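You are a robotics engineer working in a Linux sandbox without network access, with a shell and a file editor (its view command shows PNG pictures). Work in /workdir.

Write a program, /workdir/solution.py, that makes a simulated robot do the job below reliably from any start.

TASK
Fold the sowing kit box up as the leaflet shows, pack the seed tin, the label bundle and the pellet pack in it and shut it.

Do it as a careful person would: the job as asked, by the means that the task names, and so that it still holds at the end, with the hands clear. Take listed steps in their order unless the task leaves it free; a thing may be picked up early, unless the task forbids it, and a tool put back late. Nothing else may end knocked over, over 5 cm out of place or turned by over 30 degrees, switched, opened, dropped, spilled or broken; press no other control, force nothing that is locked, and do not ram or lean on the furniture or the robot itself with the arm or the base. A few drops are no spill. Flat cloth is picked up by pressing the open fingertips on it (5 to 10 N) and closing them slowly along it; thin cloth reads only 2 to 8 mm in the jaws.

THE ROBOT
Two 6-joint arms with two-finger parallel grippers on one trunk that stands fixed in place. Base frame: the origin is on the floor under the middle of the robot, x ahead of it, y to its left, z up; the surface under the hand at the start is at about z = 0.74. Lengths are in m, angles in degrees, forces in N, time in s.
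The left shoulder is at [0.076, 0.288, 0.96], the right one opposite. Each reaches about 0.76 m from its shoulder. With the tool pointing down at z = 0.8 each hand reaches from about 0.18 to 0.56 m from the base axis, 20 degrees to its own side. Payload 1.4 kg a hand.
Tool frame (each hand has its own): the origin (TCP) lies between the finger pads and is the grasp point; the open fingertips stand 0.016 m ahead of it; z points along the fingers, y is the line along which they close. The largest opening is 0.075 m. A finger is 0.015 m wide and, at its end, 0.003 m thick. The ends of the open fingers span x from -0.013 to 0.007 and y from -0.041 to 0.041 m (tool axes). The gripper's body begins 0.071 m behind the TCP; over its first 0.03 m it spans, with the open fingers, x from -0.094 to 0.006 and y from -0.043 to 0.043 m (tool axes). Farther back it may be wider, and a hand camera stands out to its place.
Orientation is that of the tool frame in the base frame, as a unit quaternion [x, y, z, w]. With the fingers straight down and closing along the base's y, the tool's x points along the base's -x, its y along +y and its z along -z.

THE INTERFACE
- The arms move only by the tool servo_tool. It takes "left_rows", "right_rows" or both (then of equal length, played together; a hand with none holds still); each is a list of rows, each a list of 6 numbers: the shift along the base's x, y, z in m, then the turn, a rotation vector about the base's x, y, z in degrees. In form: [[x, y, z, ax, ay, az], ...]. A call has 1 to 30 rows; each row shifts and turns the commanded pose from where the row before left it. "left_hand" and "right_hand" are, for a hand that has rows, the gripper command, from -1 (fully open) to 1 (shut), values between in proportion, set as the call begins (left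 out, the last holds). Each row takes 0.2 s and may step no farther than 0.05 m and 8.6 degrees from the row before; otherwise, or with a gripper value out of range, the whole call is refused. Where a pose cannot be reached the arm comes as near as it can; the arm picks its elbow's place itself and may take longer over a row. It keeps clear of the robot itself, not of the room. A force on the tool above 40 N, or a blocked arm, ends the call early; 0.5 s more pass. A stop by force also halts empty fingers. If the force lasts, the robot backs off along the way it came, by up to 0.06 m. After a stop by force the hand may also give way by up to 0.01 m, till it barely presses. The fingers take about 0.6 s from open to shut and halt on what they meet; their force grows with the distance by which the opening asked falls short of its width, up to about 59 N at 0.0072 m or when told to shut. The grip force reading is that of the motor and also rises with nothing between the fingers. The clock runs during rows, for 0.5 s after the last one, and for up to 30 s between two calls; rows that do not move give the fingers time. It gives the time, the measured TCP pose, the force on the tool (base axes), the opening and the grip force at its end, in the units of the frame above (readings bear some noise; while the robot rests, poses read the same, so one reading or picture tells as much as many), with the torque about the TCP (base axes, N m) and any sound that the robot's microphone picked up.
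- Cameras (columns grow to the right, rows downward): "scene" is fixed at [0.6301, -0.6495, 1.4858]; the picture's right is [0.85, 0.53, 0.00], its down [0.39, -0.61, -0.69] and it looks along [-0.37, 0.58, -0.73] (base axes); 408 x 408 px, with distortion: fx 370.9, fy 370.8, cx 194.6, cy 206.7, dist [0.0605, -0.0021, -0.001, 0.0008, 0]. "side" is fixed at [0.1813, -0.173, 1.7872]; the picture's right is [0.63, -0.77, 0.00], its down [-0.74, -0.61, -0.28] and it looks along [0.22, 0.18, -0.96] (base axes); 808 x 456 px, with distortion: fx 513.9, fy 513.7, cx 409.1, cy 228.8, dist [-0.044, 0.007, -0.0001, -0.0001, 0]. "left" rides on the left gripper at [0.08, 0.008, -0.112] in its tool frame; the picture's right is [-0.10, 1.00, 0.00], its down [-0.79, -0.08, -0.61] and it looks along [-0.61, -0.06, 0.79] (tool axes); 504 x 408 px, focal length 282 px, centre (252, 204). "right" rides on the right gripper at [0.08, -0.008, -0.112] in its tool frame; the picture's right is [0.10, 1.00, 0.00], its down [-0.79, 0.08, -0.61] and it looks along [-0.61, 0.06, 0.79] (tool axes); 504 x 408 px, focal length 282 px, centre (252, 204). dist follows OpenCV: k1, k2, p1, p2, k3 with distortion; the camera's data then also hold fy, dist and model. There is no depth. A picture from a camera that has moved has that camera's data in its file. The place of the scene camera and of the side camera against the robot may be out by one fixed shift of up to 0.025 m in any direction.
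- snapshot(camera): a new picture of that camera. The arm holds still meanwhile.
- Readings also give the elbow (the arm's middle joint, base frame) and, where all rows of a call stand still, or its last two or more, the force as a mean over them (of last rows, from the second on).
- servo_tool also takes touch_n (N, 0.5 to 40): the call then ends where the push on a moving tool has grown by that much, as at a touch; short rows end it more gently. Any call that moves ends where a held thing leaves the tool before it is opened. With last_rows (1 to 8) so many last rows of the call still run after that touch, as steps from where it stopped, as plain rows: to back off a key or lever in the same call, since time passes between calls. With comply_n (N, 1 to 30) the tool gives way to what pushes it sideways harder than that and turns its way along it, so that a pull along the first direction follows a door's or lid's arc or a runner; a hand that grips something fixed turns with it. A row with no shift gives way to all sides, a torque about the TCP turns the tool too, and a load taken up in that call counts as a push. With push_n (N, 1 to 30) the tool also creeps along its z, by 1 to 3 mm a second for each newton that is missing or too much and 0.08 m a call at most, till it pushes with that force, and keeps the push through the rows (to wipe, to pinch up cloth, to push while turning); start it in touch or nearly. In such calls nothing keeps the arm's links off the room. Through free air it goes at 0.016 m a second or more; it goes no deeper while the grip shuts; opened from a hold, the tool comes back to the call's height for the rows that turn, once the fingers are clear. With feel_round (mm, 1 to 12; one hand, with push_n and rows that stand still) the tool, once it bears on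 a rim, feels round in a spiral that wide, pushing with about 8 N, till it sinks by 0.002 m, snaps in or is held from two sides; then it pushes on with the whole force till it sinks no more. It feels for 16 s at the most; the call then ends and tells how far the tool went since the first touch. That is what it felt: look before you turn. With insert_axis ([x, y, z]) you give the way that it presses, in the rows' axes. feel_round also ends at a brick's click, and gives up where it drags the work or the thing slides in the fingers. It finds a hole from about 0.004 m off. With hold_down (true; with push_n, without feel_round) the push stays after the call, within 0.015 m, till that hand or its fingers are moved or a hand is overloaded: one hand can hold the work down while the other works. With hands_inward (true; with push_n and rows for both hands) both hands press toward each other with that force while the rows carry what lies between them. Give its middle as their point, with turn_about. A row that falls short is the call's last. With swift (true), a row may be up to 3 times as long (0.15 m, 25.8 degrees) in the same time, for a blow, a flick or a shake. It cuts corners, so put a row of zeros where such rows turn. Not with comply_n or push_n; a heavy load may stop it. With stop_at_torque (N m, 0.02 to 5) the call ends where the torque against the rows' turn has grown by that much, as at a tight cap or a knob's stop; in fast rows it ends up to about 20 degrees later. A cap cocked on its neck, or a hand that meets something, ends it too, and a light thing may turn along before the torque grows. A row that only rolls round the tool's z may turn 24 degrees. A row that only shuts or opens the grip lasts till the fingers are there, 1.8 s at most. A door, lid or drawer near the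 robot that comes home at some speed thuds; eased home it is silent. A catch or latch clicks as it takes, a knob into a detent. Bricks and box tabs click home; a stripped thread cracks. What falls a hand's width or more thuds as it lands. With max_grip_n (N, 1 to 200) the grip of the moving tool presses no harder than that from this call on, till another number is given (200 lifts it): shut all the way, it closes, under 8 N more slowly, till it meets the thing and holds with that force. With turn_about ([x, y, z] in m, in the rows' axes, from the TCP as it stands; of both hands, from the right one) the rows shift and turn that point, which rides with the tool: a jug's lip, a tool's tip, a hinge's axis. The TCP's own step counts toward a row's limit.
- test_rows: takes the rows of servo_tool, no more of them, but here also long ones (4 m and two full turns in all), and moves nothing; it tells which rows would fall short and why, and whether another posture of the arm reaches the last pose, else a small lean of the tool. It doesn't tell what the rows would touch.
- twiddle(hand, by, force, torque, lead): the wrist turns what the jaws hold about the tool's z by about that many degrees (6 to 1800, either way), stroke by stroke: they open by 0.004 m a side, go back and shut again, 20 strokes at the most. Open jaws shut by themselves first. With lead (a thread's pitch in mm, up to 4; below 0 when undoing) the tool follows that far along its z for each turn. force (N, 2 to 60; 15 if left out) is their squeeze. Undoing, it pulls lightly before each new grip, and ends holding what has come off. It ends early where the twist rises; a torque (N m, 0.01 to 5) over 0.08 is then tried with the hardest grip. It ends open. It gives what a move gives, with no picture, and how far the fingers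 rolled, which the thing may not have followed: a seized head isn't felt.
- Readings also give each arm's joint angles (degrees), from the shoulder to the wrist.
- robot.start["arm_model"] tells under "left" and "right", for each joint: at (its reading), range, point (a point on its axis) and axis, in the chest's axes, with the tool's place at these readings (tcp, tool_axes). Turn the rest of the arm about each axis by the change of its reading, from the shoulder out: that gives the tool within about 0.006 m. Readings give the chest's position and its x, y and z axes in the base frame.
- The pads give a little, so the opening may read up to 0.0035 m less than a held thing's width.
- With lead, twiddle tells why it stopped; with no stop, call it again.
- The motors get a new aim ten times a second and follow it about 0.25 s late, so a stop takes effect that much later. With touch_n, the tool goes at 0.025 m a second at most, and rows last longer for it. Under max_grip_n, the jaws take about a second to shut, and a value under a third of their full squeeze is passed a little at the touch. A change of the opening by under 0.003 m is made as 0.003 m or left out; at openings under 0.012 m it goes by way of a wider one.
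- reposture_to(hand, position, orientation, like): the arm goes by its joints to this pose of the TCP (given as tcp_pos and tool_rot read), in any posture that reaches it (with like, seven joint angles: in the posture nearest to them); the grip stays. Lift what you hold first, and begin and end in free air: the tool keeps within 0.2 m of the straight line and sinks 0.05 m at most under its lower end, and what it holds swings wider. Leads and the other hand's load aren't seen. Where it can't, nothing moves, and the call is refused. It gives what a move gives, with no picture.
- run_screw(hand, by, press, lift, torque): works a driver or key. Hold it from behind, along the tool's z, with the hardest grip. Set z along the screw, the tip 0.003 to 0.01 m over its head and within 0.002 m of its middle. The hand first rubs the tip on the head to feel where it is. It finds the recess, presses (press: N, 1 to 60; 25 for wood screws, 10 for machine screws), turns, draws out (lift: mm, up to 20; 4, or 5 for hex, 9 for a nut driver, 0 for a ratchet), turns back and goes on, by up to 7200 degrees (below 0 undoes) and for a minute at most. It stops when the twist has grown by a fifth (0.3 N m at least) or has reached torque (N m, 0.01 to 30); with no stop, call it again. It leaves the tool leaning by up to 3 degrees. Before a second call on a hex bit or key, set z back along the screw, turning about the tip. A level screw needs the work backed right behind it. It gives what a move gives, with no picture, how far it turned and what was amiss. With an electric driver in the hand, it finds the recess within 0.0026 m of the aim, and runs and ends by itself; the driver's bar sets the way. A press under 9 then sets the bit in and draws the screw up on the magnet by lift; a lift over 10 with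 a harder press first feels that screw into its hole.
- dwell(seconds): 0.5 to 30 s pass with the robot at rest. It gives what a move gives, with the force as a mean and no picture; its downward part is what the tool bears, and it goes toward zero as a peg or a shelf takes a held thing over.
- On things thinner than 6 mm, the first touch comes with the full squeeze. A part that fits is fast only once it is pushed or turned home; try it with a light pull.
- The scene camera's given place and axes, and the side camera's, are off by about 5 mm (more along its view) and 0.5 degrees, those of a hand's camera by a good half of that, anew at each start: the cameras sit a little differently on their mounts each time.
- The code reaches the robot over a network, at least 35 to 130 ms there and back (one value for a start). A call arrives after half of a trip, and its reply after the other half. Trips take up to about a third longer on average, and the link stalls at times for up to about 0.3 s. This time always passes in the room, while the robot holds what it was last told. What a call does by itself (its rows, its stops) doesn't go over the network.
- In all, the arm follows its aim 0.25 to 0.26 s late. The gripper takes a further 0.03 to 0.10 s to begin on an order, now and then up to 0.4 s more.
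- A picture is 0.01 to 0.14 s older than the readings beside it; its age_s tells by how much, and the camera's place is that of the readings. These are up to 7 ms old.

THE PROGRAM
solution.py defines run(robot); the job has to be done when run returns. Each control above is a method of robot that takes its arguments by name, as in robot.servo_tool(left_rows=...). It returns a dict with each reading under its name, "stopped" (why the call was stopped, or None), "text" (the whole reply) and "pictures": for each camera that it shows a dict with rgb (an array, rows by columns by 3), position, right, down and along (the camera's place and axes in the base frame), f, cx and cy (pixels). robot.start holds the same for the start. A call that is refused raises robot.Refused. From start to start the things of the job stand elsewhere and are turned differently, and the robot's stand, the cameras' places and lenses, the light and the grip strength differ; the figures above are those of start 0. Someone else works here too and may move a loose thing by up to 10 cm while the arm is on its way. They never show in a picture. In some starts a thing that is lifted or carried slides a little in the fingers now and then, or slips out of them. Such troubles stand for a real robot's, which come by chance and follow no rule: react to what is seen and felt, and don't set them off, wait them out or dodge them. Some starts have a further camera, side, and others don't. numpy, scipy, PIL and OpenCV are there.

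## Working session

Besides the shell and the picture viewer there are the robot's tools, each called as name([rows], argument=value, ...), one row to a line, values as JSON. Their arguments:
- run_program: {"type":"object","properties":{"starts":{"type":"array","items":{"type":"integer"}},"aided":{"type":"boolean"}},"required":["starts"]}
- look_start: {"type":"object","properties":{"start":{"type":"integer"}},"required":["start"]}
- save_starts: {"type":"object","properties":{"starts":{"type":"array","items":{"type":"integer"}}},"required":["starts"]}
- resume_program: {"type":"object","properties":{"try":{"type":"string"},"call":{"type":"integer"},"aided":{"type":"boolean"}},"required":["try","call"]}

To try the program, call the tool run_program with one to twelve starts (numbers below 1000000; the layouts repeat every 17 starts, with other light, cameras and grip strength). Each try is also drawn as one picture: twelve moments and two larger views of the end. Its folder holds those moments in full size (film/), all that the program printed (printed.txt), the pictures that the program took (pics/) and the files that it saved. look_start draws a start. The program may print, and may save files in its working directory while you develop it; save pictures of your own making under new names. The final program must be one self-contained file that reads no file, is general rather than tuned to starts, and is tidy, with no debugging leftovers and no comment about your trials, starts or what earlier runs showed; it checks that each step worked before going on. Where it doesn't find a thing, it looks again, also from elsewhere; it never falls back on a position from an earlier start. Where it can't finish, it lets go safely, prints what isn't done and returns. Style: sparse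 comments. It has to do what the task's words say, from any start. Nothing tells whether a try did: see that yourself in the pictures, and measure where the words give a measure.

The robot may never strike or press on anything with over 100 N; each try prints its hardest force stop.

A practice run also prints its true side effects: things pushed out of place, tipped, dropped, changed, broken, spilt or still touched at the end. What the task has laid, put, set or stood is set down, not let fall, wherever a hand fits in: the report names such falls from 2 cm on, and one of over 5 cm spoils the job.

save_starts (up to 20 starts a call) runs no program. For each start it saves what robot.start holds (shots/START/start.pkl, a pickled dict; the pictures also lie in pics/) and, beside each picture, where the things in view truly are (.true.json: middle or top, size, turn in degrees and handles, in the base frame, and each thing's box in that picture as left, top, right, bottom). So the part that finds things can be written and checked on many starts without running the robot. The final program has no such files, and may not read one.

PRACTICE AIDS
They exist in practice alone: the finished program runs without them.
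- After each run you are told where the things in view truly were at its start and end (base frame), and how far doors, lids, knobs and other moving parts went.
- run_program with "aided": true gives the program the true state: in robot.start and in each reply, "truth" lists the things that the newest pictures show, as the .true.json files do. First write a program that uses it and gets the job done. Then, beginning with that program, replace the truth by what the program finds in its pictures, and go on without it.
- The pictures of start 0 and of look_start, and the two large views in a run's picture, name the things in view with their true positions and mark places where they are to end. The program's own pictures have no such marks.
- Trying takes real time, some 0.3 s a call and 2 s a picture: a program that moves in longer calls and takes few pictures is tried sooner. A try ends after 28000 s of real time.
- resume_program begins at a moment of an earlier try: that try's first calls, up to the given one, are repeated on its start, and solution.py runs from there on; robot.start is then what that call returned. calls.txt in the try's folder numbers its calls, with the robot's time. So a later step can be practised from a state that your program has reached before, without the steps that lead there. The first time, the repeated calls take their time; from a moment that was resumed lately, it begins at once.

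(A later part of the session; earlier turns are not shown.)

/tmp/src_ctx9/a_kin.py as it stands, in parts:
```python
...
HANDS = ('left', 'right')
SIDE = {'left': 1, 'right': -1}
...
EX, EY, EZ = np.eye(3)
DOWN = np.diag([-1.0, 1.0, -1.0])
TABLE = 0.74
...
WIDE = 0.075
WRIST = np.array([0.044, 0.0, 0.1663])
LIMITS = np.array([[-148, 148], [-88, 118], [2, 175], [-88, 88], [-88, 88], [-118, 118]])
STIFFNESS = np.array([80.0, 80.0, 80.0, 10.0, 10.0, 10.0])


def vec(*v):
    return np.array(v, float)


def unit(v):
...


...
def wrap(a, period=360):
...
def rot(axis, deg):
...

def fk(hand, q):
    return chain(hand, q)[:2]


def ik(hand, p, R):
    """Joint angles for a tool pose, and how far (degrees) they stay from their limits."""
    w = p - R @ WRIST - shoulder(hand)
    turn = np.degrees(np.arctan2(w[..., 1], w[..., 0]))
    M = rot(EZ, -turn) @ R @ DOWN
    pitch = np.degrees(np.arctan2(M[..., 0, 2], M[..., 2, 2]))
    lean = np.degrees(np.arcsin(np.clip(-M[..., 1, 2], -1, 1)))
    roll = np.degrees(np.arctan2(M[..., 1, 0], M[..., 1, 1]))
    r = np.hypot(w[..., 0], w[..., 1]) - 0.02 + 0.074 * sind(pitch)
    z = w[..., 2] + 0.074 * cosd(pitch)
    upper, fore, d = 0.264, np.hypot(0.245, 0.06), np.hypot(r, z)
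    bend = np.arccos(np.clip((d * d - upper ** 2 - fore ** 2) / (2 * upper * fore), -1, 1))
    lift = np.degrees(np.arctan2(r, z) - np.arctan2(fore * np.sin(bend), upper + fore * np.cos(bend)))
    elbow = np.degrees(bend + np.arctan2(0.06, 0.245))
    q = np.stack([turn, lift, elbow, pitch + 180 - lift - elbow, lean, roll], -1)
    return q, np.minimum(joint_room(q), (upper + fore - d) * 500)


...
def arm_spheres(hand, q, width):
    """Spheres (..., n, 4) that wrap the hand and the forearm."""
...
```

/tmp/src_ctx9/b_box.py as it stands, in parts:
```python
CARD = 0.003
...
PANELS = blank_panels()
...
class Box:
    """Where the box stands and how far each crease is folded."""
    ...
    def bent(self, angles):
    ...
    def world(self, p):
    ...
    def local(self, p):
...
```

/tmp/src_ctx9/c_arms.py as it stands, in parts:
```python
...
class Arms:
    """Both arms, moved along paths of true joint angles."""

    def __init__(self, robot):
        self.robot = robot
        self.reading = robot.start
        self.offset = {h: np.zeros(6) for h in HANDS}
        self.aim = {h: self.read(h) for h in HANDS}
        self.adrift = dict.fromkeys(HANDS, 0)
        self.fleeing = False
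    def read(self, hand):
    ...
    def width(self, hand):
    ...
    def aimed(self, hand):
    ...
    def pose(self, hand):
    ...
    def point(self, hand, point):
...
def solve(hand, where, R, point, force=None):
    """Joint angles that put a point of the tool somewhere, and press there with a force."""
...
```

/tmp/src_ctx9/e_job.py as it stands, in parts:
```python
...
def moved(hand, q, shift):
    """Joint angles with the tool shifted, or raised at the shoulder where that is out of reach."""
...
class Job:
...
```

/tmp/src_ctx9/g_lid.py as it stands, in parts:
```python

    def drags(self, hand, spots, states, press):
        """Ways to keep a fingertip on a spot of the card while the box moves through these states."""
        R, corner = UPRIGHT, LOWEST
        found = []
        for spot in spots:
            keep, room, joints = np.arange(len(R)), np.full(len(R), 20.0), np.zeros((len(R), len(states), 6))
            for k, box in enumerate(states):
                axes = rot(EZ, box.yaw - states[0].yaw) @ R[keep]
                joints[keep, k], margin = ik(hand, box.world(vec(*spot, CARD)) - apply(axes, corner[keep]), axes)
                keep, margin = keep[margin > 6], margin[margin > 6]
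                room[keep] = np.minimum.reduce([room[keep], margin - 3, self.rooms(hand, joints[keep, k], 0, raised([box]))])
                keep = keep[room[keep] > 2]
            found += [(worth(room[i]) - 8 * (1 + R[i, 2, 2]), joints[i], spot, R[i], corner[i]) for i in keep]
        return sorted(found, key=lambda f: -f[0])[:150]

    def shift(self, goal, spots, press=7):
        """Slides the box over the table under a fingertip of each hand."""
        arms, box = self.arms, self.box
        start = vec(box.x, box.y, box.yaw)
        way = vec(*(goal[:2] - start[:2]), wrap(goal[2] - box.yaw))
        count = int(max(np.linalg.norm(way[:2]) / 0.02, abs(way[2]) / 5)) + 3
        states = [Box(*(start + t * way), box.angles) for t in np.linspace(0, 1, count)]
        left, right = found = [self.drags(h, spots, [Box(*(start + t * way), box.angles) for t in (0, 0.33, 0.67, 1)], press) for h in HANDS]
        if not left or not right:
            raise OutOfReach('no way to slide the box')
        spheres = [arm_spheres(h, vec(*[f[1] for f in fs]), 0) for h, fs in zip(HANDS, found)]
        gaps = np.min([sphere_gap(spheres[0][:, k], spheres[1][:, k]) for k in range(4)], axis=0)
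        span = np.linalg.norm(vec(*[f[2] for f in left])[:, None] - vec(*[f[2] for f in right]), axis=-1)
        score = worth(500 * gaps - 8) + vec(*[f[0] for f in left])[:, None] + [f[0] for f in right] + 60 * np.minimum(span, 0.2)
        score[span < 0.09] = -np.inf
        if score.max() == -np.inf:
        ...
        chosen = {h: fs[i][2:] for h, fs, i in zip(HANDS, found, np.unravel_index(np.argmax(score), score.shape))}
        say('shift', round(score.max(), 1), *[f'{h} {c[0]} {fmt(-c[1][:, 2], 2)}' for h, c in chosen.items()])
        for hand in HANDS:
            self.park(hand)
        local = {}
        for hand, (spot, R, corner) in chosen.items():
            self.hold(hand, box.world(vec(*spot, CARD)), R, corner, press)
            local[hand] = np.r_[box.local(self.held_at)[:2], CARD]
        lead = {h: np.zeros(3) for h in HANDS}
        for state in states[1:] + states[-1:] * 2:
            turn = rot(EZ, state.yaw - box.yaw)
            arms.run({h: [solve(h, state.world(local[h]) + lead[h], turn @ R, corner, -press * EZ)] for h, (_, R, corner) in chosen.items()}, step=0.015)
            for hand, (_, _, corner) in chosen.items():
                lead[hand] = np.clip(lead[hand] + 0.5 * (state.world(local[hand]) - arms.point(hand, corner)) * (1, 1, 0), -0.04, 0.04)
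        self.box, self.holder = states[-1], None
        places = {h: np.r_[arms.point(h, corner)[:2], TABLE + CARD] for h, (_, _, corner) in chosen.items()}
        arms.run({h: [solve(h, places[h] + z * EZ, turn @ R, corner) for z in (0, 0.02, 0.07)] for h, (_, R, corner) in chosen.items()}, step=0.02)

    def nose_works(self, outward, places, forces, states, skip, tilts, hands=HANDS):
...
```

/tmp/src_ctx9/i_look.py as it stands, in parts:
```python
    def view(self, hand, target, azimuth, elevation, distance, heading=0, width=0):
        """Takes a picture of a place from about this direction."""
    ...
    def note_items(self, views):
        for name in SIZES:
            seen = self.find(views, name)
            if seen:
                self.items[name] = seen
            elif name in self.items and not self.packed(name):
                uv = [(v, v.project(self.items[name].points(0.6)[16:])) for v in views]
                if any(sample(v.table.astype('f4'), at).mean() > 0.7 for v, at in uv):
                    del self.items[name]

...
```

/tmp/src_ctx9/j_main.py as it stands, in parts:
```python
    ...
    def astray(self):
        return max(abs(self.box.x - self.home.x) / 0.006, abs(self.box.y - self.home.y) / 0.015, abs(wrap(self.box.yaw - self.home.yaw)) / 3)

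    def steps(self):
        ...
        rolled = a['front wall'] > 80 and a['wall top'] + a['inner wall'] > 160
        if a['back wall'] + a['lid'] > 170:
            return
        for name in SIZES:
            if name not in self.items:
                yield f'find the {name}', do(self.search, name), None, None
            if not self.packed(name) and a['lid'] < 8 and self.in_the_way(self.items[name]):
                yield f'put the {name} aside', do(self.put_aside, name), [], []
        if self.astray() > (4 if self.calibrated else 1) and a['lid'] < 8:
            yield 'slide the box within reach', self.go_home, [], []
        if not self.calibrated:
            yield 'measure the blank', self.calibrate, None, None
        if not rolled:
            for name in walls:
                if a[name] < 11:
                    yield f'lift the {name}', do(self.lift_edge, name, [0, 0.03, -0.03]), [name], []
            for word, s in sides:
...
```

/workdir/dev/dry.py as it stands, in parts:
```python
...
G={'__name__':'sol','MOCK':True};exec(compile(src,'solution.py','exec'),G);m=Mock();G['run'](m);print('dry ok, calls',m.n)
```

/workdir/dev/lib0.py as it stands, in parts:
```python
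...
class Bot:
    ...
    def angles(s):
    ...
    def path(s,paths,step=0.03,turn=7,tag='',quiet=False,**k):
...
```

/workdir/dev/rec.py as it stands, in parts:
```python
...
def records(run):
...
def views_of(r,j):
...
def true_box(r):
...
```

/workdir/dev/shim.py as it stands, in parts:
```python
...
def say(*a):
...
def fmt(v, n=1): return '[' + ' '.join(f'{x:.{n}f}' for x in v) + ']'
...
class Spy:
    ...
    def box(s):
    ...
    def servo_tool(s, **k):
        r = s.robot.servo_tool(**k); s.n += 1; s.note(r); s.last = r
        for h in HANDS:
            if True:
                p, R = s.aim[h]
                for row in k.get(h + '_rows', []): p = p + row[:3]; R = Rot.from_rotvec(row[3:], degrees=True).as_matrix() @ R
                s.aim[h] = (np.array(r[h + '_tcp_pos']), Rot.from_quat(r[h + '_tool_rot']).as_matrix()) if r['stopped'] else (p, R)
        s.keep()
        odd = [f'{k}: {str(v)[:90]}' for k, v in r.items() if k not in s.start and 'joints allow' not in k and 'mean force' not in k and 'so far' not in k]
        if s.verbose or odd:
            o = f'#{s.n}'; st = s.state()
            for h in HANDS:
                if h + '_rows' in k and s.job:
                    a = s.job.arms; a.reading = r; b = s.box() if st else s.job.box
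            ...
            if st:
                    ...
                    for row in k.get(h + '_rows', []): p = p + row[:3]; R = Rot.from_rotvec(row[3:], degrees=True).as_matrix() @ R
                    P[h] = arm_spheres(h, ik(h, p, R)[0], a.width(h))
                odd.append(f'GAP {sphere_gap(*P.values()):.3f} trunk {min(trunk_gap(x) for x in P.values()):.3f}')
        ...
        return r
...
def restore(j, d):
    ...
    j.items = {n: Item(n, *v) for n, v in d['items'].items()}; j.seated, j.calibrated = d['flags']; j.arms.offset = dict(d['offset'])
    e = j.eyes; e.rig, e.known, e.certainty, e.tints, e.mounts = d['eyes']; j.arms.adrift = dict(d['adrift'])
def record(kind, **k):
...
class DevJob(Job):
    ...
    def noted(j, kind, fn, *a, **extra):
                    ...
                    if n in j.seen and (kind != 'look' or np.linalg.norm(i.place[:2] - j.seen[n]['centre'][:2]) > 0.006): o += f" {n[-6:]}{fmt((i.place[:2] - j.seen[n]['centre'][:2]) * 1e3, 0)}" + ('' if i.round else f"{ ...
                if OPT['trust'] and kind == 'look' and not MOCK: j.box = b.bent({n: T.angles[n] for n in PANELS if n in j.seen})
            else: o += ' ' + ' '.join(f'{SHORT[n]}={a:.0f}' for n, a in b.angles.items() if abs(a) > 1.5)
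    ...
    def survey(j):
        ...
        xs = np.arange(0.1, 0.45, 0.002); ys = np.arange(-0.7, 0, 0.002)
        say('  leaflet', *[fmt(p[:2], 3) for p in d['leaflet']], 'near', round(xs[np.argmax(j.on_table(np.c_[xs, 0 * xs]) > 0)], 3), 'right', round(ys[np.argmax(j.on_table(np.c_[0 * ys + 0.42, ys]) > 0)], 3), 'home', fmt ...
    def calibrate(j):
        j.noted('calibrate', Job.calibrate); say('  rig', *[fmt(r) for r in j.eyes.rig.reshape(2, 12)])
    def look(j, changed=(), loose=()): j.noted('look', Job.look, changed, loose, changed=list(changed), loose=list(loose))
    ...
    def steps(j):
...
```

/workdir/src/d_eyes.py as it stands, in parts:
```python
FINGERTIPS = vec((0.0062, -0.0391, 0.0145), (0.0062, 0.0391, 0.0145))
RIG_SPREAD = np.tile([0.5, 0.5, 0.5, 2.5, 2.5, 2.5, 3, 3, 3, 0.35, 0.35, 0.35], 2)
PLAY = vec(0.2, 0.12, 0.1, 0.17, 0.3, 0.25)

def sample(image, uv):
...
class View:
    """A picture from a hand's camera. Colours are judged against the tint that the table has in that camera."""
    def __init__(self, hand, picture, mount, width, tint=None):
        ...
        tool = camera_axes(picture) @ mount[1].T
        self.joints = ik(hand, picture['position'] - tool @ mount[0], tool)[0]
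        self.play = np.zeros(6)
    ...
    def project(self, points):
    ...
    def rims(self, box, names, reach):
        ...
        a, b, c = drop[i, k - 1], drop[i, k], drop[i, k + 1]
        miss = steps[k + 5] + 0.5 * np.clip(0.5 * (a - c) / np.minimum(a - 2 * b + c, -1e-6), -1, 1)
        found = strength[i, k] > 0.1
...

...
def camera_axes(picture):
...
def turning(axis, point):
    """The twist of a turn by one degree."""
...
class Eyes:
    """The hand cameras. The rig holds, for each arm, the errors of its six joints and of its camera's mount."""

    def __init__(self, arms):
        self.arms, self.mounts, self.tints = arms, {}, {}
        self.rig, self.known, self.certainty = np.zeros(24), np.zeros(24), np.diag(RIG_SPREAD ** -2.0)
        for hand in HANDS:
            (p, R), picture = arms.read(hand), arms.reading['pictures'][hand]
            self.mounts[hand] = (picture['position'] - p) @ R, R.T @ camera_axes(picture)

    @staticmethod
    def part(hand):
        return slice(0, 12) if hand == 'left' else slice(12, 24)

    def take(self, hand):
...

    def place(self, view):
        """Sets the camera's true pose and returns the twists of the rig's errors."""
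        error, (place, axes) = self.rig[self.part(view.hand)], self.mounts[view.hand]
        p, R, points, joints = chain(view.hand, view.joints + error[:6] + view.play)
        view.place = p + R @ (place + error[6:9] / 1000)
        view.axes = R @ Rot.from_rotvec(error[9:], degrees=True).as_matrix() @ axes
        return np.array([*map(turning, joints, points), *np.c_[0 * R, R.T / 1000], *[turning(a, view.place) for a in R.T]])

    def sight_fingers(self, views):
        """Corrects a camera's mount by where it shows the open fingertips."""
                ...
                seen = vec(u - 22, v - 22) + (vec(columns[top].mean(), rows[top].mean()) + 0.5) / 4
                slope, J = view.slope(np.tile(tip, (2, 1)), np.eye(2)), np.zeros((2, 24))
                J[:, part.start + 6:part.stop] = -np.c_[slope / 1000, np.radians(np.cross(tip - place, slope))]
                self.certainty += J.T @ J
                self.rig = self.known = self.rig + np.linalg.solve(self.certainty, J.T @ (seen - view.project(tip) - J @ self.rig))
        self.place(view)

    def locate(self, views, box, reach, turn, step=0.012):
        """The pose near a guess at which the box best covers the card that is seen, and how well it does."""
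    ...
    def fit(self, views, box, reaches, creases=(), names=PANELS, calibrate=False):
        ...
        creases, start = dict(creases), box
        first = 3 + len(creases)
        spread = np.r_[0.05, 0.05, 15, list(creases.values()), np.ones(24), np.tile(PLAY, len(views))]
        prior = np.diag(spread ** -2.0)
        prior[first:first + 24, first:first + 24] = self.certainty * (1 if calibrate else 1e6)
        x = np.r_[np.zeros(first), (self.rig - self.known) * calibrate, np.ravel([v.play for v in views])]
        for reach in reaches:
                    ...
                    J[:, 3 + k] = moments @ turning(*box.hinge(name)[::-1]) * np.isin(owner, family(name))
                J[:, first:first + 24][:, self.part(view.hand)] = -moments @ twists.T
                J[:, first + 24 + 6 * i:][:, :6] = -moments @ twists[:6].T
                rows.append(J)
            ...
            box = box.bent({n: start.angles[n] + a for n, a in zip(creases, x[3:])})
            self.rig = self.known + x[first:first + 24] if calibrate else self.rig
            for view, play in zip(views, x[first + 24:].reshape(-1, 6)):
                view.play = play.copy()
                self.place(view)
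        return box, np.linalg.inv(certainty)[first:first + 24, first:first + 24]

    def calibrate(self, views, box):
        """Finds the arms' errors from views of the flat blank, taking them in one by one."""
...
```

```bash
cd /workdir && grep -n "offset\|shoulder(" src/*.py dev/shim.py dev/dry.py dev/plan.py | grep -v "offset, run\|across - offset\|for offset" && cat dev/dry.py
```

```text
src/a_kin.py:66:def shoulder(hand):
src/a_kin.py:73:    p = np.broadcast_to(shoulder(hand), q.shape[:-1] + (3,))
src/a_kin.py:92:    w = p - R @ WRIST - shoulder(hand)
src/c_arms.py:17:        self.offset = {h: np.zeros(6) for h in HANDS}
src/c_arms.py:29:        return ik(hand, *self.read(hand))[0] + self.offset[hand]
src/c_arms.py:32:        return ik(hand, *self.aim[hand])[0] + self.offset[hand]
src/c_arms.py:58:                p, R = fk(h, path[min(i, len(path) - 1)] - self.offset[h])
src/c_arms.py:86:        p, R = fk(hand, q - self.offset[hand])
src/d_eyes.py:289:        self.arms.offset = {h: self.rig[self.part(h)][:6] for h in HANDS}
src/h_items.py:111:            toward = np.degrees(np.arctan2(*(shoulder(hand) - place)[1::-1]))
src/h_items.py:153:                reach = min(np.linalg.norm((there.place - shoulder(h))[:2]) for h in HANDS)
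dev/shim.py:82:                items={n: (i.place, i.yaw) for n, i in j.items.items()}, flags=(j.seated, j.calibrated), offset=dict(j.arms.offset),
dev/shim.py:86:    j.items = {n: Item(n, *v) for n, v in d['items'].items()}; j.seated, j.calibrated = d['flags']; j.arms.offset = dict(d['offset'])
import sys,pickle,json,glob,os
import numpy as np
from scipy.spatial.transform import Rotation as Rot
src=open('/workdir/solution.py').read()
s=int(sys.argv[1]) if len(sys.argv)>1 else 0
seen=set()
class Mock:
    class Refused(Exception): pass
    def __init__(m):
        m.start=pickle.load(open(f'/workdir/shots/{s}/start.pkl','rb'));th={}
        for f in glob.glob(f'/workdir/shots/{s}/pics/*.true.json'):
            for t in json.load(open(f))['things']: th[t['name']]=t
        m.things=dict(th)
        for n in G['SIZES']: m.things.setdefault(n,dict(centre=[.4,-.33],yaw=0))
        if G['STATE']: m.start.update(G['STATE']['reading']);th={('sowing kit box '+k if k in G['PANELS'] else k):v for k,v in G['STATE']['truth'].items()}
        m.start['truth']=list(th.values());m.r={k:v for k,v in m.start.items()};m.n=0
        m.aim={h:(np.array(m.r[h+'_tcp_pos']),Rot.from_quat(m.r[h+'_tool_rot']).as_matrix()) for h in('left','right')}
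        if G['STATE']: m.aim=dict(G['STATE']['aim'])
    def servo_tool(m,**k):
        m.n+=1;r=dict(m.r)
        for h in('left','right'):
            if h+'_rows' not in k: continue
            if h+'_hand' in k: r[h+'_width']=max((1-k[h+'_hand'])/2*0.075,0.0) if k[h+'_hand']<1 or k.get('max_grip_n',200)==200 else (G['SIZES'][m.job.taken][1] if m.job.taken else 0.003)
            p,R=m.aim[h]
            for row in k[h+'_rows']:
                assert np.linalg.norm(row[:3])<=0.05 and np.linalg.norm(row[3:])<=8.6
                p=p+row[:3];R=Rot.from_rotvec(row[3:],degrees=True).as_matrix()@R
                q,mg=G['ik'](h,p,R)
                if mg<0 and (m.n,h) not in seen: seen.add((m.n,h));print('row out of reach, call',m.n,h,np.round(q),round(mg,1))
            m.aim[h]=p,R;off=G['OFF0'][h] if 'OFF0' in G else 0;qa=q+off;qt=qa.copy()
            tips=np.array([[0.0015,sg*(r[h+'_width']/2+0.001),0.016] for sg in(1,-1)]);F=np.zeros(2)
            for it in range(200):
                pp,RR=G['fk'](h,qt);z=(pp+tips@RR.T)[:,2]
                if it==0 and z.min()>0.743: break
                F=np.maximum(F+(0.743-z)*60,0)
                qt=0.5*qt+0.5*(qa+np.degrees(sum(G['jacobian'](h,qt,t)[:,2]*f for t,f in zip(tips,F))/G['STIFFNESS']))
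            pp,RR=G['fk'](h,qt-off);r[h+'_tcp_pos']=list(pp);r[h+'_tool_rot']=list(Rot.from_matrix(RR).as_quat());r[h+'_force']=[0,0,F.sum()]
            r[h+'_grip_force']=10
        m.r=r;return r
    def reposture_to(m,hand,position,orientation):
        m.aim[hand]=np.array(position),Rot.from_quat(orientation).as_matrix();return m.servo_tool(**{hand+'_rows':[[0]*6]})
    def snapshot(m,camera):
        import cv2
        m.n+=1;j=m.job;h=camera;p,R=np.array(m.r[h+'_tcp_pos']),Rot.from_quat(m.r[h+'_tool_rot']).as_matrix();mp,mR=j.eyes.mounts[h]
        A=R@mR;pic=dict(position=p+R@mp,right=A[:,0],down=A[:,1],along=A[:,2],f=282.3,cx=252.0,cy=204.0)
        p,R=G['fk'](h,G['ik'](h,p,R)[0]+G['OFF0'][h]);eye,A=p+R@mp,R@mR
        im=np.full((408,504,3),(190,185,170),'u1');T={t['name']:t for t in m.start['truth']}
        def poly(P,c):
            l=(np.array(P,float)-eye)@A;l=np.vstack([np.linspace(a,b,30) for a,b in zip(l,np.roll(l,1,0))]);l=l[l[:,2]>0.02]
            if len(l)>2: cv2.fillConvexPoly(im,cv2.convexHull(((l[:,:2]/l[:,2:]*282.3+(251.5,203.5))*16).astype('i4')),c,cv2.LINE_AA,4)
        poly([(.2,-.48,.74),(.85,-.48,.74),(.85,.6,.74),(.2,.6,.74)],(105,120,130))
        poly([(.616,-.056,.74),(.53,.362,.74),(.625,.38,1.0),(.71,-.036,1.0)],(235,230,215))
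        b=j.box if j.home else G['Box'](*json.load(open('/workdir/dev/poses.json'))[s])
        for n in sorted(G['PANELS'],key=lambda n:-np.linalg.norm(b.corners(n).mean(0)-eye)):
            k=0.72+0.2*abs(b.frames()[n][0][2,2])+0.08*abs(b.frames()[n][0][0,2]);poly(b.corners(n),(215*k,172*k,118*k))
        for n in G['SIZES']:
            i=j.items[n] if j.home and n in j.items else G['Item'](n,(*m.things[n]['centre'][:2],.74),m.things[n]['yaw'])
            poly(i.points(),{'s':(30,110,55),'l':(230,195,130),'p':(215,195,60)}[n[0]])
            if n[0]=='l': poly(i.points(0.22),(215,70,40))
            if n[0]=='s': poly((i.points()[16:]-i.place-(0,0,.02))*0.85+i.place+(0,0,.02),(235,230,215))
        for sg in (-1,1):
            F=G['finger_points'](m.r[h+'_width'])[1:];F=F[F[:,1]*sg>=0];poly(p+F@R.T,(60,58,55))
        pic['rgb']=im;cv2.imwrite(f'/tmp/dry/{m.n%10}.png',im[...,::-1])
        return {'stopped':None,'pictures':{camera:pic},'truth':m.start['truth']}
    def dwell(m,seconds): m.n+=1;return m.r
os.system('rm -rf /tmp/dry');os.makedirs('/tmp/dry',exist_ok=True);os.chdir('/tmp/dry')
G={'__name__':'sol','MOCK':True};exec(compile(src,'solution.py','exec'),G);m=Mock();G['run'](m);print('dry ok, calls',m.n)
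```

```bash
cd /workdir && python - <<'P'
def sub(f,*pairs):
    s=open(f).read()
    for a,b in zip(pairs[::2],pairs[1::2]):
        assert s.count(a)==1,(f,a,s.count(a))
        s=s.replace(a,b)
    open(f,'w').write(s)
sub('src/a_kin.py',
"""STIFFNESS = np.array([80.0, 80.0, 80.0, 10.0, 10.0, 10.0])
""","""STIFFNESS = np.array([80.0, 80.0, 80.0, 10.0, 10.0, 10.0])

# An arm's build: the place and axes of its shoulder, and what its joints truly are where they read zero.
NOMINAL = {hand: (np.array([0.06, 0.3 * SIDE[hand], 0.96]), np.eye(3), np.zeros(6)) for hand in HANDS}
MEASURED = dict(NOMINAL)
""",
"""def shoulder(hand):
    return vec(0.06, 0.3 * SIDE[hand], 0.96)


def chain(hand, q):
    \"\"\"Tool position and axes, joint points and joint axes for joint angles q (..., 6).\"\"\"
    q = np.asarray(q, float)
    p = np.broadcast_to(shoulder(hand), q.shape[:-1] + (3,))
    R = np.eye(3)
""","""def shoulder(hand):
    return MEASURED[hand][0]


def chain(hand, q, builds=MEASURED):
    \"\"\"Tool position and axes, joint points and joint axes for joint readings q (..., 6).\"\"\"
    p, R, zeros = builds[hand]
    q = q + zeros
    p = np.broadcast_to(p, q.shape[:-1] + (3,))
""",
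"""def fk(hand, q):
    return chain(hand, q)[:2]


def ik(hand, p, R):
    \"\"\"Joint angles for a tool pose, and how far (degrees) they stay from their limits.\"\"\"
    w = p - R @ WRIST - shoulder(hand)
    turn = np.degrees(np.arctan2(w[..., 1], w[..., 0]))
    M = rot(EZ, -turn) @ R @ DOWN
""","""def fk(hand, q, builds=MEASURED):
    return chain(hand, q, builds)[:2]


def ik(hand, p, R, builds=MEASURED):
    \"\"\"Joint readings for a tool pose, and how far (degrees) they stay from their limits.\"\"\"
    origin, axes, zeros = builds[hand]
    w = (p - R @ WRIST - origin) @ axes
    turn = np.degrees(np.arctan2(w[..., 1], w[..., 0]))
    M = rot(EZ, -turn) @ axes.T @ R @ DOWN
""",
"lean, roll], -1)\n","lean, roll], -1) - zeros\n")
sub('src/c_arms.py',
'"""Both arms, moved along paths of true joint angles."""','"""Both arms, moved along paths of joint readings."""',
"        self.offset = {h: np.zeros(6) for h in HANDS}\n","        MEASURED.update(NOMINAL)\n",
"ik(hand, *self.read(hand))[0] + self.offset[hand]","ik(hand, *self.read(hand), NOMINAL)[0]",
"ik(hand, *self.aim[hand])[0] + self.offset[hand]","ik(hand, *self.aim[hand], NOMINAL)[0]",
"fk(h, path[min(i, len(path) - 1)] - self.offset[h])","fk(h, path[min(i, len(path) - 1)], NOMINAL)",
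"fk(hand, q - self.offset[hand])","fk(hand, q, NOMINAL)")
sub('src/d_eyes.py',
"RIG_SPREAD = np.tile([0.5, 0.5, 0.5, 2.5, 2.5, 2.5, 3, 3, 3, 0.35, 0.35, 0.35], 2)\nPLAY = vec(0.2, 0.12, 0.1, 0.17, 0.3, 0.25)",
"""ZEROS, SHIFT, TILT, CAMERA_SHIFT, CAMERA_TURN = slice(0, 6), slice(6, 9), slice(9, 11), slice(11, 14), slice(14, 17)
RIG_SPREAD = vec(0.7, 0.5, 0.5, 2.5, 2, 2.5, 15, 15, 15, 0.3, 0.3, 2.5, 2.5, 2.5, 0.3, 0.3, 0.3)
RIG_SIZE = 2 * len(RIG_SPREAD)
PLAY = vec(0.16, 0.12, 0.08, 0.17, 0.22, 0.25)""",
"self.joints = ik(hand, picture['position'] - tool @ mount[0], tool)[0]","self.joints = ik(hand, picture['position'] - tool @ mount[0], tool, NOMINAL)[0]",
"miss = steps[k + 5] + 0.5 *","miss = steps[k + 5] - 0.35 + 0.5 *",
"""The rig holds, for each arm, the errors of its six joints and of its camera's mount.""","""The rig holds, for each arm, the errors of its build and of its camera's mount (degrees and mm).""",
"""        self.rig, self.known, self.certainty = np.zeros(24), np.zeros(24), np.diag(RIG_SPREAD ** -2.0)
        for hand in HANDS:
            (p, R), picture = arms.read(hand), arms.reading['pictures'][hand]
            self.mounts[hand] = (picture['position'] - p) @ R, R.T @ camera_axes(picture)

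    @staticmethod
    def part(hand):
        return slice(0, 12) if hand == 'left' else slice(12, 24)
""","""        self.rig, self.certainty = np.zeros(RIG_SIZE), np.diag(np.tile(RIG_SPREAD, 2) ** -2.0)
        sag = self.certainty @ np.tile(-0.7 * (np.arange(len(RIG_SPREAD)) == TILT.start + 1), 2)
        for hand in HANDS:
            (p, R), picture = arms.read(hand), arms.reading['pictures'][hand]
            self.mounts[hand] = (picture['position'] - p) @ R, R.T @ camera_axes(picture)
            # Whatever an arm's errors, its readings are about right straight ahead of its shoulder.
            ahead = shoulder(hand) + (0.29, 0, -0.08)
            twists = self.pose(hand, ik(hand, ahead, DOWN)[0])[2]
            twists[CAMERA_SHIFT.start:] = 0
            J = (np.cross(twists[:, :3], ahead) + twists[:, 3:]) / 0.002
            self.certainty[self.part(hand), self.part(hand)] += J @ J.T
        self.rig = self.known = np.linalg.solve(self.certainty, sag)

    @staticmethod
    def part(hand):
        return slice(0, RIG_SIZE // 2) if hand == 'left' else slice(RIG_SIZE // 2, RIG_SIZE)

    def builds(self):
        errors = zip(HANDS, self.rig.reshape(2, -1))
        return {h: (NOMINAL[h][0] + e[SHIFT] / 1000, rot(EX, e[TILT][0]) @ rot(EY, e[TILT][1]), e[ZEROS]) for h, e in errors}
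""",
"""    def place(self, view):
        \"\"\"Sets the camera's true pose and returns the twists of the rig's errors.\"\"\"
        error, (place, axes) = self.rig[self.part(view.hand)], self.mounts[view.hand]
        p, R, points, joints = chain(view.hand, view.joints + error[:6] + view.play)
        view.place = p + R @ (place + error[6:9] / 1000)
        view.axes = R @ Rot.from_rotvec(error[9:], degrees=True).as_matrix() @ axes
        return np.array([*map(turning, joints, points), *np.c_[0 * R, R.T / 1000], *[turning(a, view.place) for a in R.T]])
""","""    def pose(self, hand, q):
        \"\"\"A camera's true place and axes, and the twists by which the rig's errors move it.\"\"\"
        error, (place, axes) = self.rig[self.part(hand)], self.mounts[hand]
        p, R, points, joints = chain(hand, q, self.builds())
        place = p + R @ (place + error[CAMERA_SHIFT] / 1000)
        twists = [*map(turning, joints, points), *np.eye(6)[3:] / 1000, turning(EX, points[0]), turning(EY, points[0]),
                  *np.c_[0 * R, R.T / 1000], *[turning(a, place) for a in R.T]]
        return place, R @ Rot.from_rotvec(error[CAMERA_TURN], degrees=True).as_matrix() @ axes, np.array(twists)

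    def place(self, view):
        view.place, view.axes, twists = self.pose(view.hand, view.joints + view.play)
        return twists
""",
"np.zeros((2, 24))\n                J[:, part.start + 6:part.stop]","np.zeros((2, RIG_SIZE))\n                J[:, part.start + CAMERA_SHIFT.start:part.stop]",
"""                self.certainty += J.T @ J
                self.rig = self.known = self.rig + np.linalg.solve(self.certainty, J.T @ (seen - view.project(tip) - J @ self.rig))
""","""                miss = seen - view.project(tip) - J @ self.rig
                if miss @ np.linalg.solve(np.eye(2) + J @ np.linalg.solve(self.certainty, J.T), miss) < 16:
                    self.certainty += J.T @ J
                    self.rig = self.known = self.rig + np.linalg.solve(self.certainty, J.T @ miss)
""",
"""        first = 3 + len(creases)
        spread = np.r_[0.05, 0.05, 15, list(creases.values()), np.ones(24), np.tile(PLAY, len(views))]
        prior = np.diag(spread ** -2.0)
        prior[first:first + 24, first:first + 24] = self.certainty * (1 if calibrate else 1e6)
        x = np.r_[np.zeros(first), ""","""        rig = slice(3 + len(creases), 3 + len(creases) + RIG_SIZE)
        spread = np.r_[0.05, 0.05, 15, list(creases.values()), np.ones(RIG_SIZE), np.tile(PLAY, len(views))]
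        prior = np.diag(spread ** -2.0)
        prior[rig, rig] = self.certainty * (1 if calibrate else 1e6)
        x = np.r_[np.zeros(rig.start), """,
"J[:, first:first + 24][:, self.part(view.hand)]","J[:, rig][:, self.part(view.hand)]",
"J[:, first + 24 + 6 * i:][:, :6] = -moments @ twists[:6].T","J[:, rig.stop + 6 * i:][:, ZEROS] = -moments @ twists[ZEROS].T",
"self.known + x[first:first + 24] if","self.known + x[rig] if",
"x[first + 24:].reshape(-1, 6)","x[rig.stop:].reshape(-1, 6)",
"np.linalg.inv(certainty)[first:first + 24, first:first + 24]","np.linalg.inv(certainty)[rig, rig]",
"        self.arms.offset = {h: self.rig[self.part(h)][:6] for h in HANDS}\n","        MEASURED.update(self.builds())\n")
sub('dev/shim.py',
"offset=dict(j.arms.offset),","",
"; j.arms.offset = dict(d['offset'])","",
"e = j.eyes; e.rig, e.known, e.certainty, e.tints, e.mounts = d['eyes']; j.arms.adrift = dict(d['adrift'])",
"""e = j.eyes; j.arms.adrift = dict(d['adrift'])
    if len(d['eyes'][0]) == 24:
        e.tints, e.mounts = d['eyes'][3:]; e.rig = e.known = np.concatenate([np.r_[r[:6], np.zeros(5), r[6:]] for r in d['eyes'][0].reshape(2, 12)])
    else: e.rig, e.known, e.certainty, e.tints, e.mounts = d['eyes']
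    if j.home: MEASURED.update(e.builds())""",
"*[fmt(r[:6]) for r in j.eyes.rig.reshape(2, 12)]","*[fmt(r[:9]) for r in j.eyes.rig.reshape(2, -1)]",
"*[fmt(r) for r in j.eyes.rig.reshape(2, 12)]","*[fmt(r) for r in j.eyes.rig.reshape(2, -1)]",
"P[h] = arm_spheres(h, ik(h, p, R)[0], a.width(h))","P[h] = arm_spheres(h, ik(h, p, R, NOMINAL)[0], a.width(h))")
sub('dev/dry.py',
"q,mg=G['ik'](h,p,R)","q,mg=G['ik'](h,p,R,G['NOMINAL'])",
"pp,RR=G['fk'](h,qt);z","pp,RR=G['fk'](h,qt,G['NOMINAL']);z",
"pp,RR=G['fk'](h,qt-off)","pp,RR=G['fk'](h,qt-off,G['NOMINAL'])",
"p,R=G['fk'](h,G['ik'](h,p,R)[0]+G['OFF0'][h])","p,R=G['fk'](h,G['ik'](h,p,R,G['NOMINAL'])[0]+G['OFF0'][h],G['NOMINAL'])")
open('dev/sub.py','w').write('''def sub(f,*pairs):
    s=open('/workdir/'+f).read()
    for a,b in zip(pairs[::2],pairs[1::2]):
        assert s.count(a)==1,(f,a,s.count(a))
        s=s.replace(a,b)
    open('/workdir/'+f,'w').write(s)
''')
P
cat > dev/c8.py <<'P'
from rec import *
for run in sys.argv[1:]:
    R=[r for r in records(run) if r['kind'] in('survey','calibrate')];s=int(run.split('start')[1])
    class Rb: start=pickle.load(open(f'/workdir/shots/{s%17}/start.pkl','rb'))
    j=Job(Rb());e=j.eyes;e.mounts=R[0]['after']['eyes'][4]
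    V=views_of(R[0],j)
    for h in HANDS:
        e.sight_fingers([v for v in V if v.hand==h][:2]+[View(h,Rb.start['pictures'][h],e.mounts[h],WIDE,np.zeros(2,'f4'))])
    for v in V: e.place(v)
    b,_=e.locate(V[:8][::4]+V[2:8:4],j.box,(0.16,0.3),180,0.02)
    b=e.calibrate(V[:4]+V[:3:-1],b)
    def tell(b,r):
        T=true_box(r);print(run,r['kind'],fmt([(b.x-T.x)*1e3,(b.y-T.y)*1e3,b.yaw-T.yaw]),*[fmt(x) for x in e.rig.reshape(2,-1)])
    tell(b,R[0])
    if R[1:]:
        b=e.calibrate(views_of(R[1],j),Box(*R[1]['before']['box']));tell(b,R[1])
P
python dev/c8.py 059_start13 059_start0 059_start16
```

```text
059_start13 survey [2.7 -0.3 0.4] [0.8 0.6 -0.0 -4.3 -1.7 1.0 -17.9 0.9 3.8 0.2 -0.6 -1.9 -0.5 0.4 -0.0 0.1 0.0] [-0.7 0.0 -0.3 -0.1 1.1 0.9 -3.1 1.2 -4.2 -0.1 -0.7 2.3 -2.0 -1.2 -0.3 0.5 0.1]
059_start13 calibrate [1.3 -0.9 0.2] [0.9 0.6 -0.1 -4.2 -1.7 1.0 -17.4 0.6 3.5 0.2 -0.7 -1.9 -0.7 0.7 -0.0 0.1 0.2] [-0.7 0.2 -0.3 -0.2 1.3 0.9 -3.5 0.6 -2.6 -0.2 -0.7 2.3 -1.6 -1.4 -0.1 0.5 0.2]
059_start0 survey [0.6 -1.8 0.3] [-0.1 0.0 -0.1 0.2 1.1 -3.0 -0.9 -3.7 -3.6 0.1 -0.8 -0.9 -2.8 -0.3 -0.2 0.1 0.1] [0.0 0.1 -0.1 1.4 -1.0 -2.3 4.3 -0.0 -6.4 -0.2 -0.9 -1.4 -2.5 0.5 -0.0 0.1 0.1]
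059_start0 calibrate [-0.9 -0.7 -0.0] [-0.3 0.3 -0.1 0.2 1.2 -2.9 -0.4 -2.5 -2.8 0.1 -0.9 -0.5 -2.6 -0.2 -0.1 -0.1 0.2] [0.4 0.3 -0.1 1.2 -1.1 -2.6 3.7 -2.3 -4.2 -0.1 -0.8 -2.6 -2.6 1.6 0.0 0.2 0.1]
059_start16 survey [1.3 1.3 -0.0] [0.1 0.3 -0.0 1.4 -0.4 -1.4 5.6 1.4 -2.1 -0.1 -0.5 2.9 -1.5 -0.0 -0.0 0.0 0.1] [0.1 0.2 -0.3 2.3 -1.0 1.4 7.5 1.9 -3.9 -0.1 -0.7 2.5 -3.4 -1.3 0.1 0.3 0.2]
```

```bash
cd /workdir && for s in 0 13 16; do echo == $s; grep -E '^(SURVEY|shift|LOOK|STEP|REACH|TROUBLE)' runs/059_start$s/out.txt | awk '/^STEP/{st=$0} /^shift/{print prev; print "   " $0; want=1; next} /^(LOOK|SURVEY)/{ split($0,a," err"); prev=a[1] " err" substr(a[2],1,16); if(want){print "   -> " prev; want=0}}' | cut -c1-130; done; ./oe 059_start16 | awk '/STEP slide the box within reach 4/,/^LOOK/' | cut -c1-170 | tail -22
```

```text
== 0
LOOK #62 t127 cpu0.2 box 407 93 16.3 err 0.8 0.1 -0.0  b
   shift 71.1 left (0, 0.25) [-0.00 -0.00 1.00] right (0, -0.155) [-0.00 -0.00 1.00]
   -> LOOK #87 t166 cpu0.2 box 395 -14 4.1 err -0.9 -0.3 -0.0 
LOOK #87 t166 cpu0.2 box 395 -14 4.1 err -0.9 -0.3 -0.0 
   shift 71.1 left (0, 0.25) [-0.00 -0.00 1.00] right (0, -0.155) [-0.00 -0.00 1.00]
   -> LOOK #107 t197 cpu0.2 box 387 -32 1.5 err -0.9 0.1 -0.2  
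LOOK #519 t924 cpu0.9 box 361 -22 -0.3 err -5.3 -2.4 -0.1 
   shift 71.1 left (0, 0.2) [-0.00 -0.00 1.00] right (-0.04, -0.02) [-0.00 -0.00 1.00]
   -> LOOK #540 t959 cpu0.2 box 374 -23 0.6 err -1.7 3.2 -0.3 I
LOOK #595 t1042 cpu0.8 box 372 24 1.0 err -3.6 -2.2 0.2 W
   shift 71.1 left (0, 0.2) [-0.00 -0.00 1.00] right (-0.04, -0.02) [-0.00 -0.00 1.00]
   -> LOOK #618 t1079 cpu0.2 box 384 -18 0.3 err -2.2 2.2 0.0 IW
LOOK #702 t1204 cpu0.8 box 387 25 2.2 err 66.2 48.2 -2.3 
   shift 63.6 left (0, 0.1) [0.00 0.50 0.87] right (-0.04, -0.02) [-0.18 -0.18 0.97]
   -> LOOK #727 t1246 cpu0.2 box 423 -40 3.6 err -46.1 -51.1 -1.
LOOK #727 t1246 cpu0.2 box 423 -40 3.6 err -46.1 -51.1 -1.
   shift 71.1 left (0, 0.2) [-0.00 -0.00 1.00] right (-0.04, -0.02) [-0.00 -0.00 1.00]
   -> LOOK #751 t1283 cpu0.2 box 404 -33 -0.8 err -42.5 -42.7 -4.
== 13
LOOK #45 t90 cpu0.2 box 474 142 17.3 err 14.8 -5.8 -0.8 
   shift 70.8 left (0, 0.25) [-0.00 -0.00 1.00] right (0, -0.155) [-0.18 -0.18 0.97]
   -> LOOK #77 t142 cpu0.2 box 425 -6 1.5 err -15.6 -15.5 -7.
LOOK #77 t142 cpu0.2 box 425 -6 1.5 err -15.6 -15.5 -7.
   shift 71.1 left (0, 0.25) [-0.00 -0.00 1.00] right (0, -0.155) [-0.00 -0.00 1.00]
   -> LOOK #101 t182 cpu0.2 box 454 -21 7.1 err 11.4 -5.4 -0.8 
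LOOK #101 t182 cpu0.2 box 454 -21 7.1 err 11.4 -5.4 -0.8 
   shift 71.1 left (0, 0.25) [-0.00 -0.00 1.00] right (0, -0.155) [-0.00 -0.00 1.00]
   -> LOOK #121 t212 cpu0.2 box 439 -29 3.5 err 11.6 -5.4 -0.7 
LOOK #121 t212 cpu0.2 box 439 -29 3.5 err 11.6 -5.4 -0.7 
   shift 71.1 left (0, 0.25) [-0.00 -0.00 1.00] right (0, -0.155) [-0.00 -0.00 1.00]
   -> LOOK #140 t240 cpu0.2 box 434 -32 2.4 err 11.5 -5.3 -0.7 
== 16
LOOK #98 t186 cpu0.2 box 337 129 166.9 err -5.1 0.6 -0.1  
   shift 71.1 left (0, -0.155) [-0.00 -0.00 1.00] right (0, 0.25) [-0.00 -0.00 1.00]
   -> LOOK #123 t226 cpu0.2 box 369 78 176.4 err -5.2 -0.1 0.1  
LOOK #123 t226 cpu0.2 box 369 78 176.4 err -5.2 -0.1 0.1  
   shift 71.1 left (0, -0.155) [-0.00 -0.00 1.00] right (0, 0.25) [-0.00 -0.00 1.00]
   -> LOOK #143 t258 cpu0.2 box 375 70 178.2 err -5.5 0.7 0.1  b
LOOK #143 t258 cpu0.2 box 375 70 178.2 err -5.5 0.7 0.1  b
   shift 71.1 left (0, -0.155) [-0.00 -0.00 1.00] right (0, 0.25) [-0.00 -0.00 1.00]
   -> LOOK #163 t289 cpu0.2 box 377 67 178.6 err -5.6 0.3 -0.2  
LOOK #163 t289 cpu0.2 box 377 67 178.6 err -5.6 0.3 -0.2  
   shift 71.1 left (0, -0.155) [-0.00 -0.00 1.00] right (0, 0.25) [-0.00 -0.00 1.00]
   -> LOOK #182 t319 cpu0.2 box 378 67 178.7 err -6.3 -0.4 -0.3 
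LOOK #182 t319 cpu0.2 box 378 67 178.7 err -6.3 -0.4 -0.3 
   shift 71.1 left (0, -0.155) [-0.00 -0.00 1.00] right (0, 0.25) [-0.00 -0.00 1.00]
   -> LOOK #202 t350 cpu0.2 box 378 66 178.8 err -5.9 0.4 -0.1  
LOOK #202 t350 cpu0.2 box 378 66 178.8 err -5.9 0.4 -0.1  
   shift 71.1 left (0, -0.155) [-0.00 -0.00 1.00] right (0, 0.25) [-0.00 -0.00 1.00]
   -> LOOK #224 t382 cpu0.2 box 379 65 178.9 err -6.2 0.2 0.0  b
STEP slide the box within reach 4
shift 71.1 left (0, -0.155) [-0.00 -0.00 1.00] right (0, 0.25) [-0.00 -0.00 1.00]
#164 L[24 -315 242] w0 f[2 0 0]
#165 R[9 450 246] w0 f[1 0 0]
#166 L[10 -158 74] w0 f[-1 0 0]
#167 L[8 -159 12] w0 f[0 -1 -1]
#168 L[10 -159 2] w0 f[-1 0 -2]
#169 L[9 -160 1] w0 f[0 0 -7]
#170 R[11 246 76] w0 f[0 -1 0]
#171 R[11 246 15] w0 f[-1 1 0]
#172 R[13 249 2] w0 f[-1 -1 -1]
#173 R[12 250 2] w0 f[1 1 -4]
#174 L[9 -158 1] w0 f[-1 1 -6] R[12 252 1] w0 f[-1 1 -3]
#175 L[9 -157 1] w0 f[-2 1 -6] R[10 255 2] w0 f[-2 1 -4]
#176 L[9 -157 1] w0 f[-2 2 -7] R[8 256 2] w0 f[-2 1 -3]
#177 L[10 -156 1] w0 f[-3 3 -6] R[7 258 2] w0 f[-3 0 -4]  box 384 67 178.9
#178 L[9 -158 68] w0 f[0 0 1] R[13 259 73] w0 f[1 -1 0]  box 384 67 179.0
#179 L[59 -50 213] w0 f[1 0 0]
#181 R[61 200 215] w0 f[0 0 0]
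LOOK #182 t319 cpu0.2 box 378 67 178.7 err -6.3 -0.4 -0.3  bundle[-15 -2]-6 t pack[-6 -5]0
```

```bash
cd /workdir && python - <<'P'
import sys;sys.path.insert(0,'dev')
from sub import sub
sub('src/g_lid.py',
"""        lead = {h: np.zeros(3) for h in HANDS}
        for state in states[1:] + states[-1:] * 2:
            turn = rot(EZ, state.yaw - box.yaw)
            arms.run({h: [solve(h, state.world(local[h]) + lead[h], turn @ R, corner, -press * EZ)] for h, (_, R, corner) in chosen.items()}, step=0.015)
            for hand, (_, _, corner) in chosen.items():
                lead[hand] = np.clip(lead[hand] + 0.5 * (state.world(local[hand]) - arms.point(hand, corner)) * (1, 1, 0), -0.04, 0.04)
        self.box, self.holder = states[-1], None
        places = {h: np.r_[arms.point(h, corner)[:2], TABLE + CARD] for h, (_, _, corner) in chosen.items()}
        arms.run({h: [solve(h, places[h] + z * EZ, turn @ R, corner) for z in (0, 0.02, 0.07)] for h, (_, R, corner) in chosen.items()}, step=0.02)
""","""        turns, paths, ends = rot(EZ, vec(*[s.yaw for s in states]) - box.yaw), {}, {}
        for hand, (_, R, corner) in chosen.items():
            places = vec(*[s.world(local[hand]) for s in states])
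            heading = unit(np.gradient(places, axis=0) + 1e-9)
            paths[hand] = solve(hand, places, turns @ R, corner, press * (0.35 * heading - EZ))
            ends[hand] = solve(hand, places[-1] + 0.003 * heading[-1], turns[-1] @ R, corner)
        arms.run(paths, step=0.021)
        for _ in range(3):
            short = {h: (ends[h] - arms.joints(h)) for h in HANDS}
            say('   short', *[fmt((fk(h, ends[h])[0] - arms.pose(h)[0]) * 1e3, 0) for h in HANDS])
            gaps = {h: (fk(h, ends[h])[0] - arms.pose(h)[0]) * (1, 1, 0) for h in HANDS}
            if max(map(np.linalg.norm, gaps.values())) < 0.004:
                break
            arms.run({h: [moved(h, arms.aimed(h), gaps[h])] for h in HANDS})
        self.box, self.holder = states[-1], None
        places = {h: np.r_[arms.point(h, corner)[:2], TABLE + CARD] for h, (_, _, corner) in chosen.items()}
        arms.run({h: [solve(h, places[h] + z * EZ, turns[-1] @ R, corner) for z in (0, 0.02, 0.07)] for h, (_, R, corner) in chosen.items()}, step=0.02)
""".replace("            short = {h: (ends[h] - arms.joints(h)) for h in HANDS}\n",""),
"def shift(self, goal, spots, press=7):","def shift(self, goal, spots, press=8):",
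"def drags(self, hand, spots, states, press):","def drags(self, hand, spots, states):",
"for t in (0, 0.33, 0.67, 1)], press) for h","for t in (0, 0.33, 0.67, 1)]) for h")
sub('src/i_look.py',
"""                uv = [(v, v.project(self.items[name].points(0.6)[16:])) for v in views]
                if any(sample(v.table.astype('f4'), at).mean() > 0.7 for v, at in uv):""",
"""                top = self.items[name].points()[16:]
                if any(sample(v.table.astype('f4'), v.project((top + top.mean(0)) / 2)).mean() > 0.8 for v in views):""")
sub('src/j_main.py',
"/ 0.006, abs(self.box.y - self.home.y) / 0.015, abs(wrap(self.box.yaw - self.home.yaw)) / 3)","/ 0.008, abs(self.box.y - self.home.y) / 0.018, abs(wrap(self.box.yaw - self.home.yaw)) / 3.5)",
"(4 if self.calibrated else 1)","(3 if self.calibrated else 1)")
sub('dev/shim.py',
"j.box = b.bent({n: T.angles[n] for n in PANELS if n in j.seen})","j.box = (T if np.hypot(b.x - T.x, b.y - T.y) > 0.007 or abs(wrap(b.yaw - T.yaw)) > 2 else b).bent({n: T.angles[n] if n in j.seen else b.angles[n] for n in PANELS})")
P
./mk 'OPT.update(until="lift",verbose=True)' 3; tail -3 /tmp/dry/out.txt | cut -c1-200
```

```text
dry ok, calls 123
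CALIBRATE #123 t0 cpu1.0 box 386 -42 0.7 err 60.6 -260.5 14.6  ed tin[-52 -222] bundle[-34 -186]16 t pack[46 -81]50
  rig [-0.2 0.1 0.2 -0.3 2.1 -3.1 -0.3 -3.8 -0.8 -0.1 -0.3 -0.1 -0.0 0.2 0.1 0.0 -0.3] [0.7 0.2 -0.1 1.3 -1.7 -2.3 3.9 -3.5 -3.0 0.1 -0.5 -1.3 1.3 1.8 -0.0 0.0 0.3]
STOPPED
```

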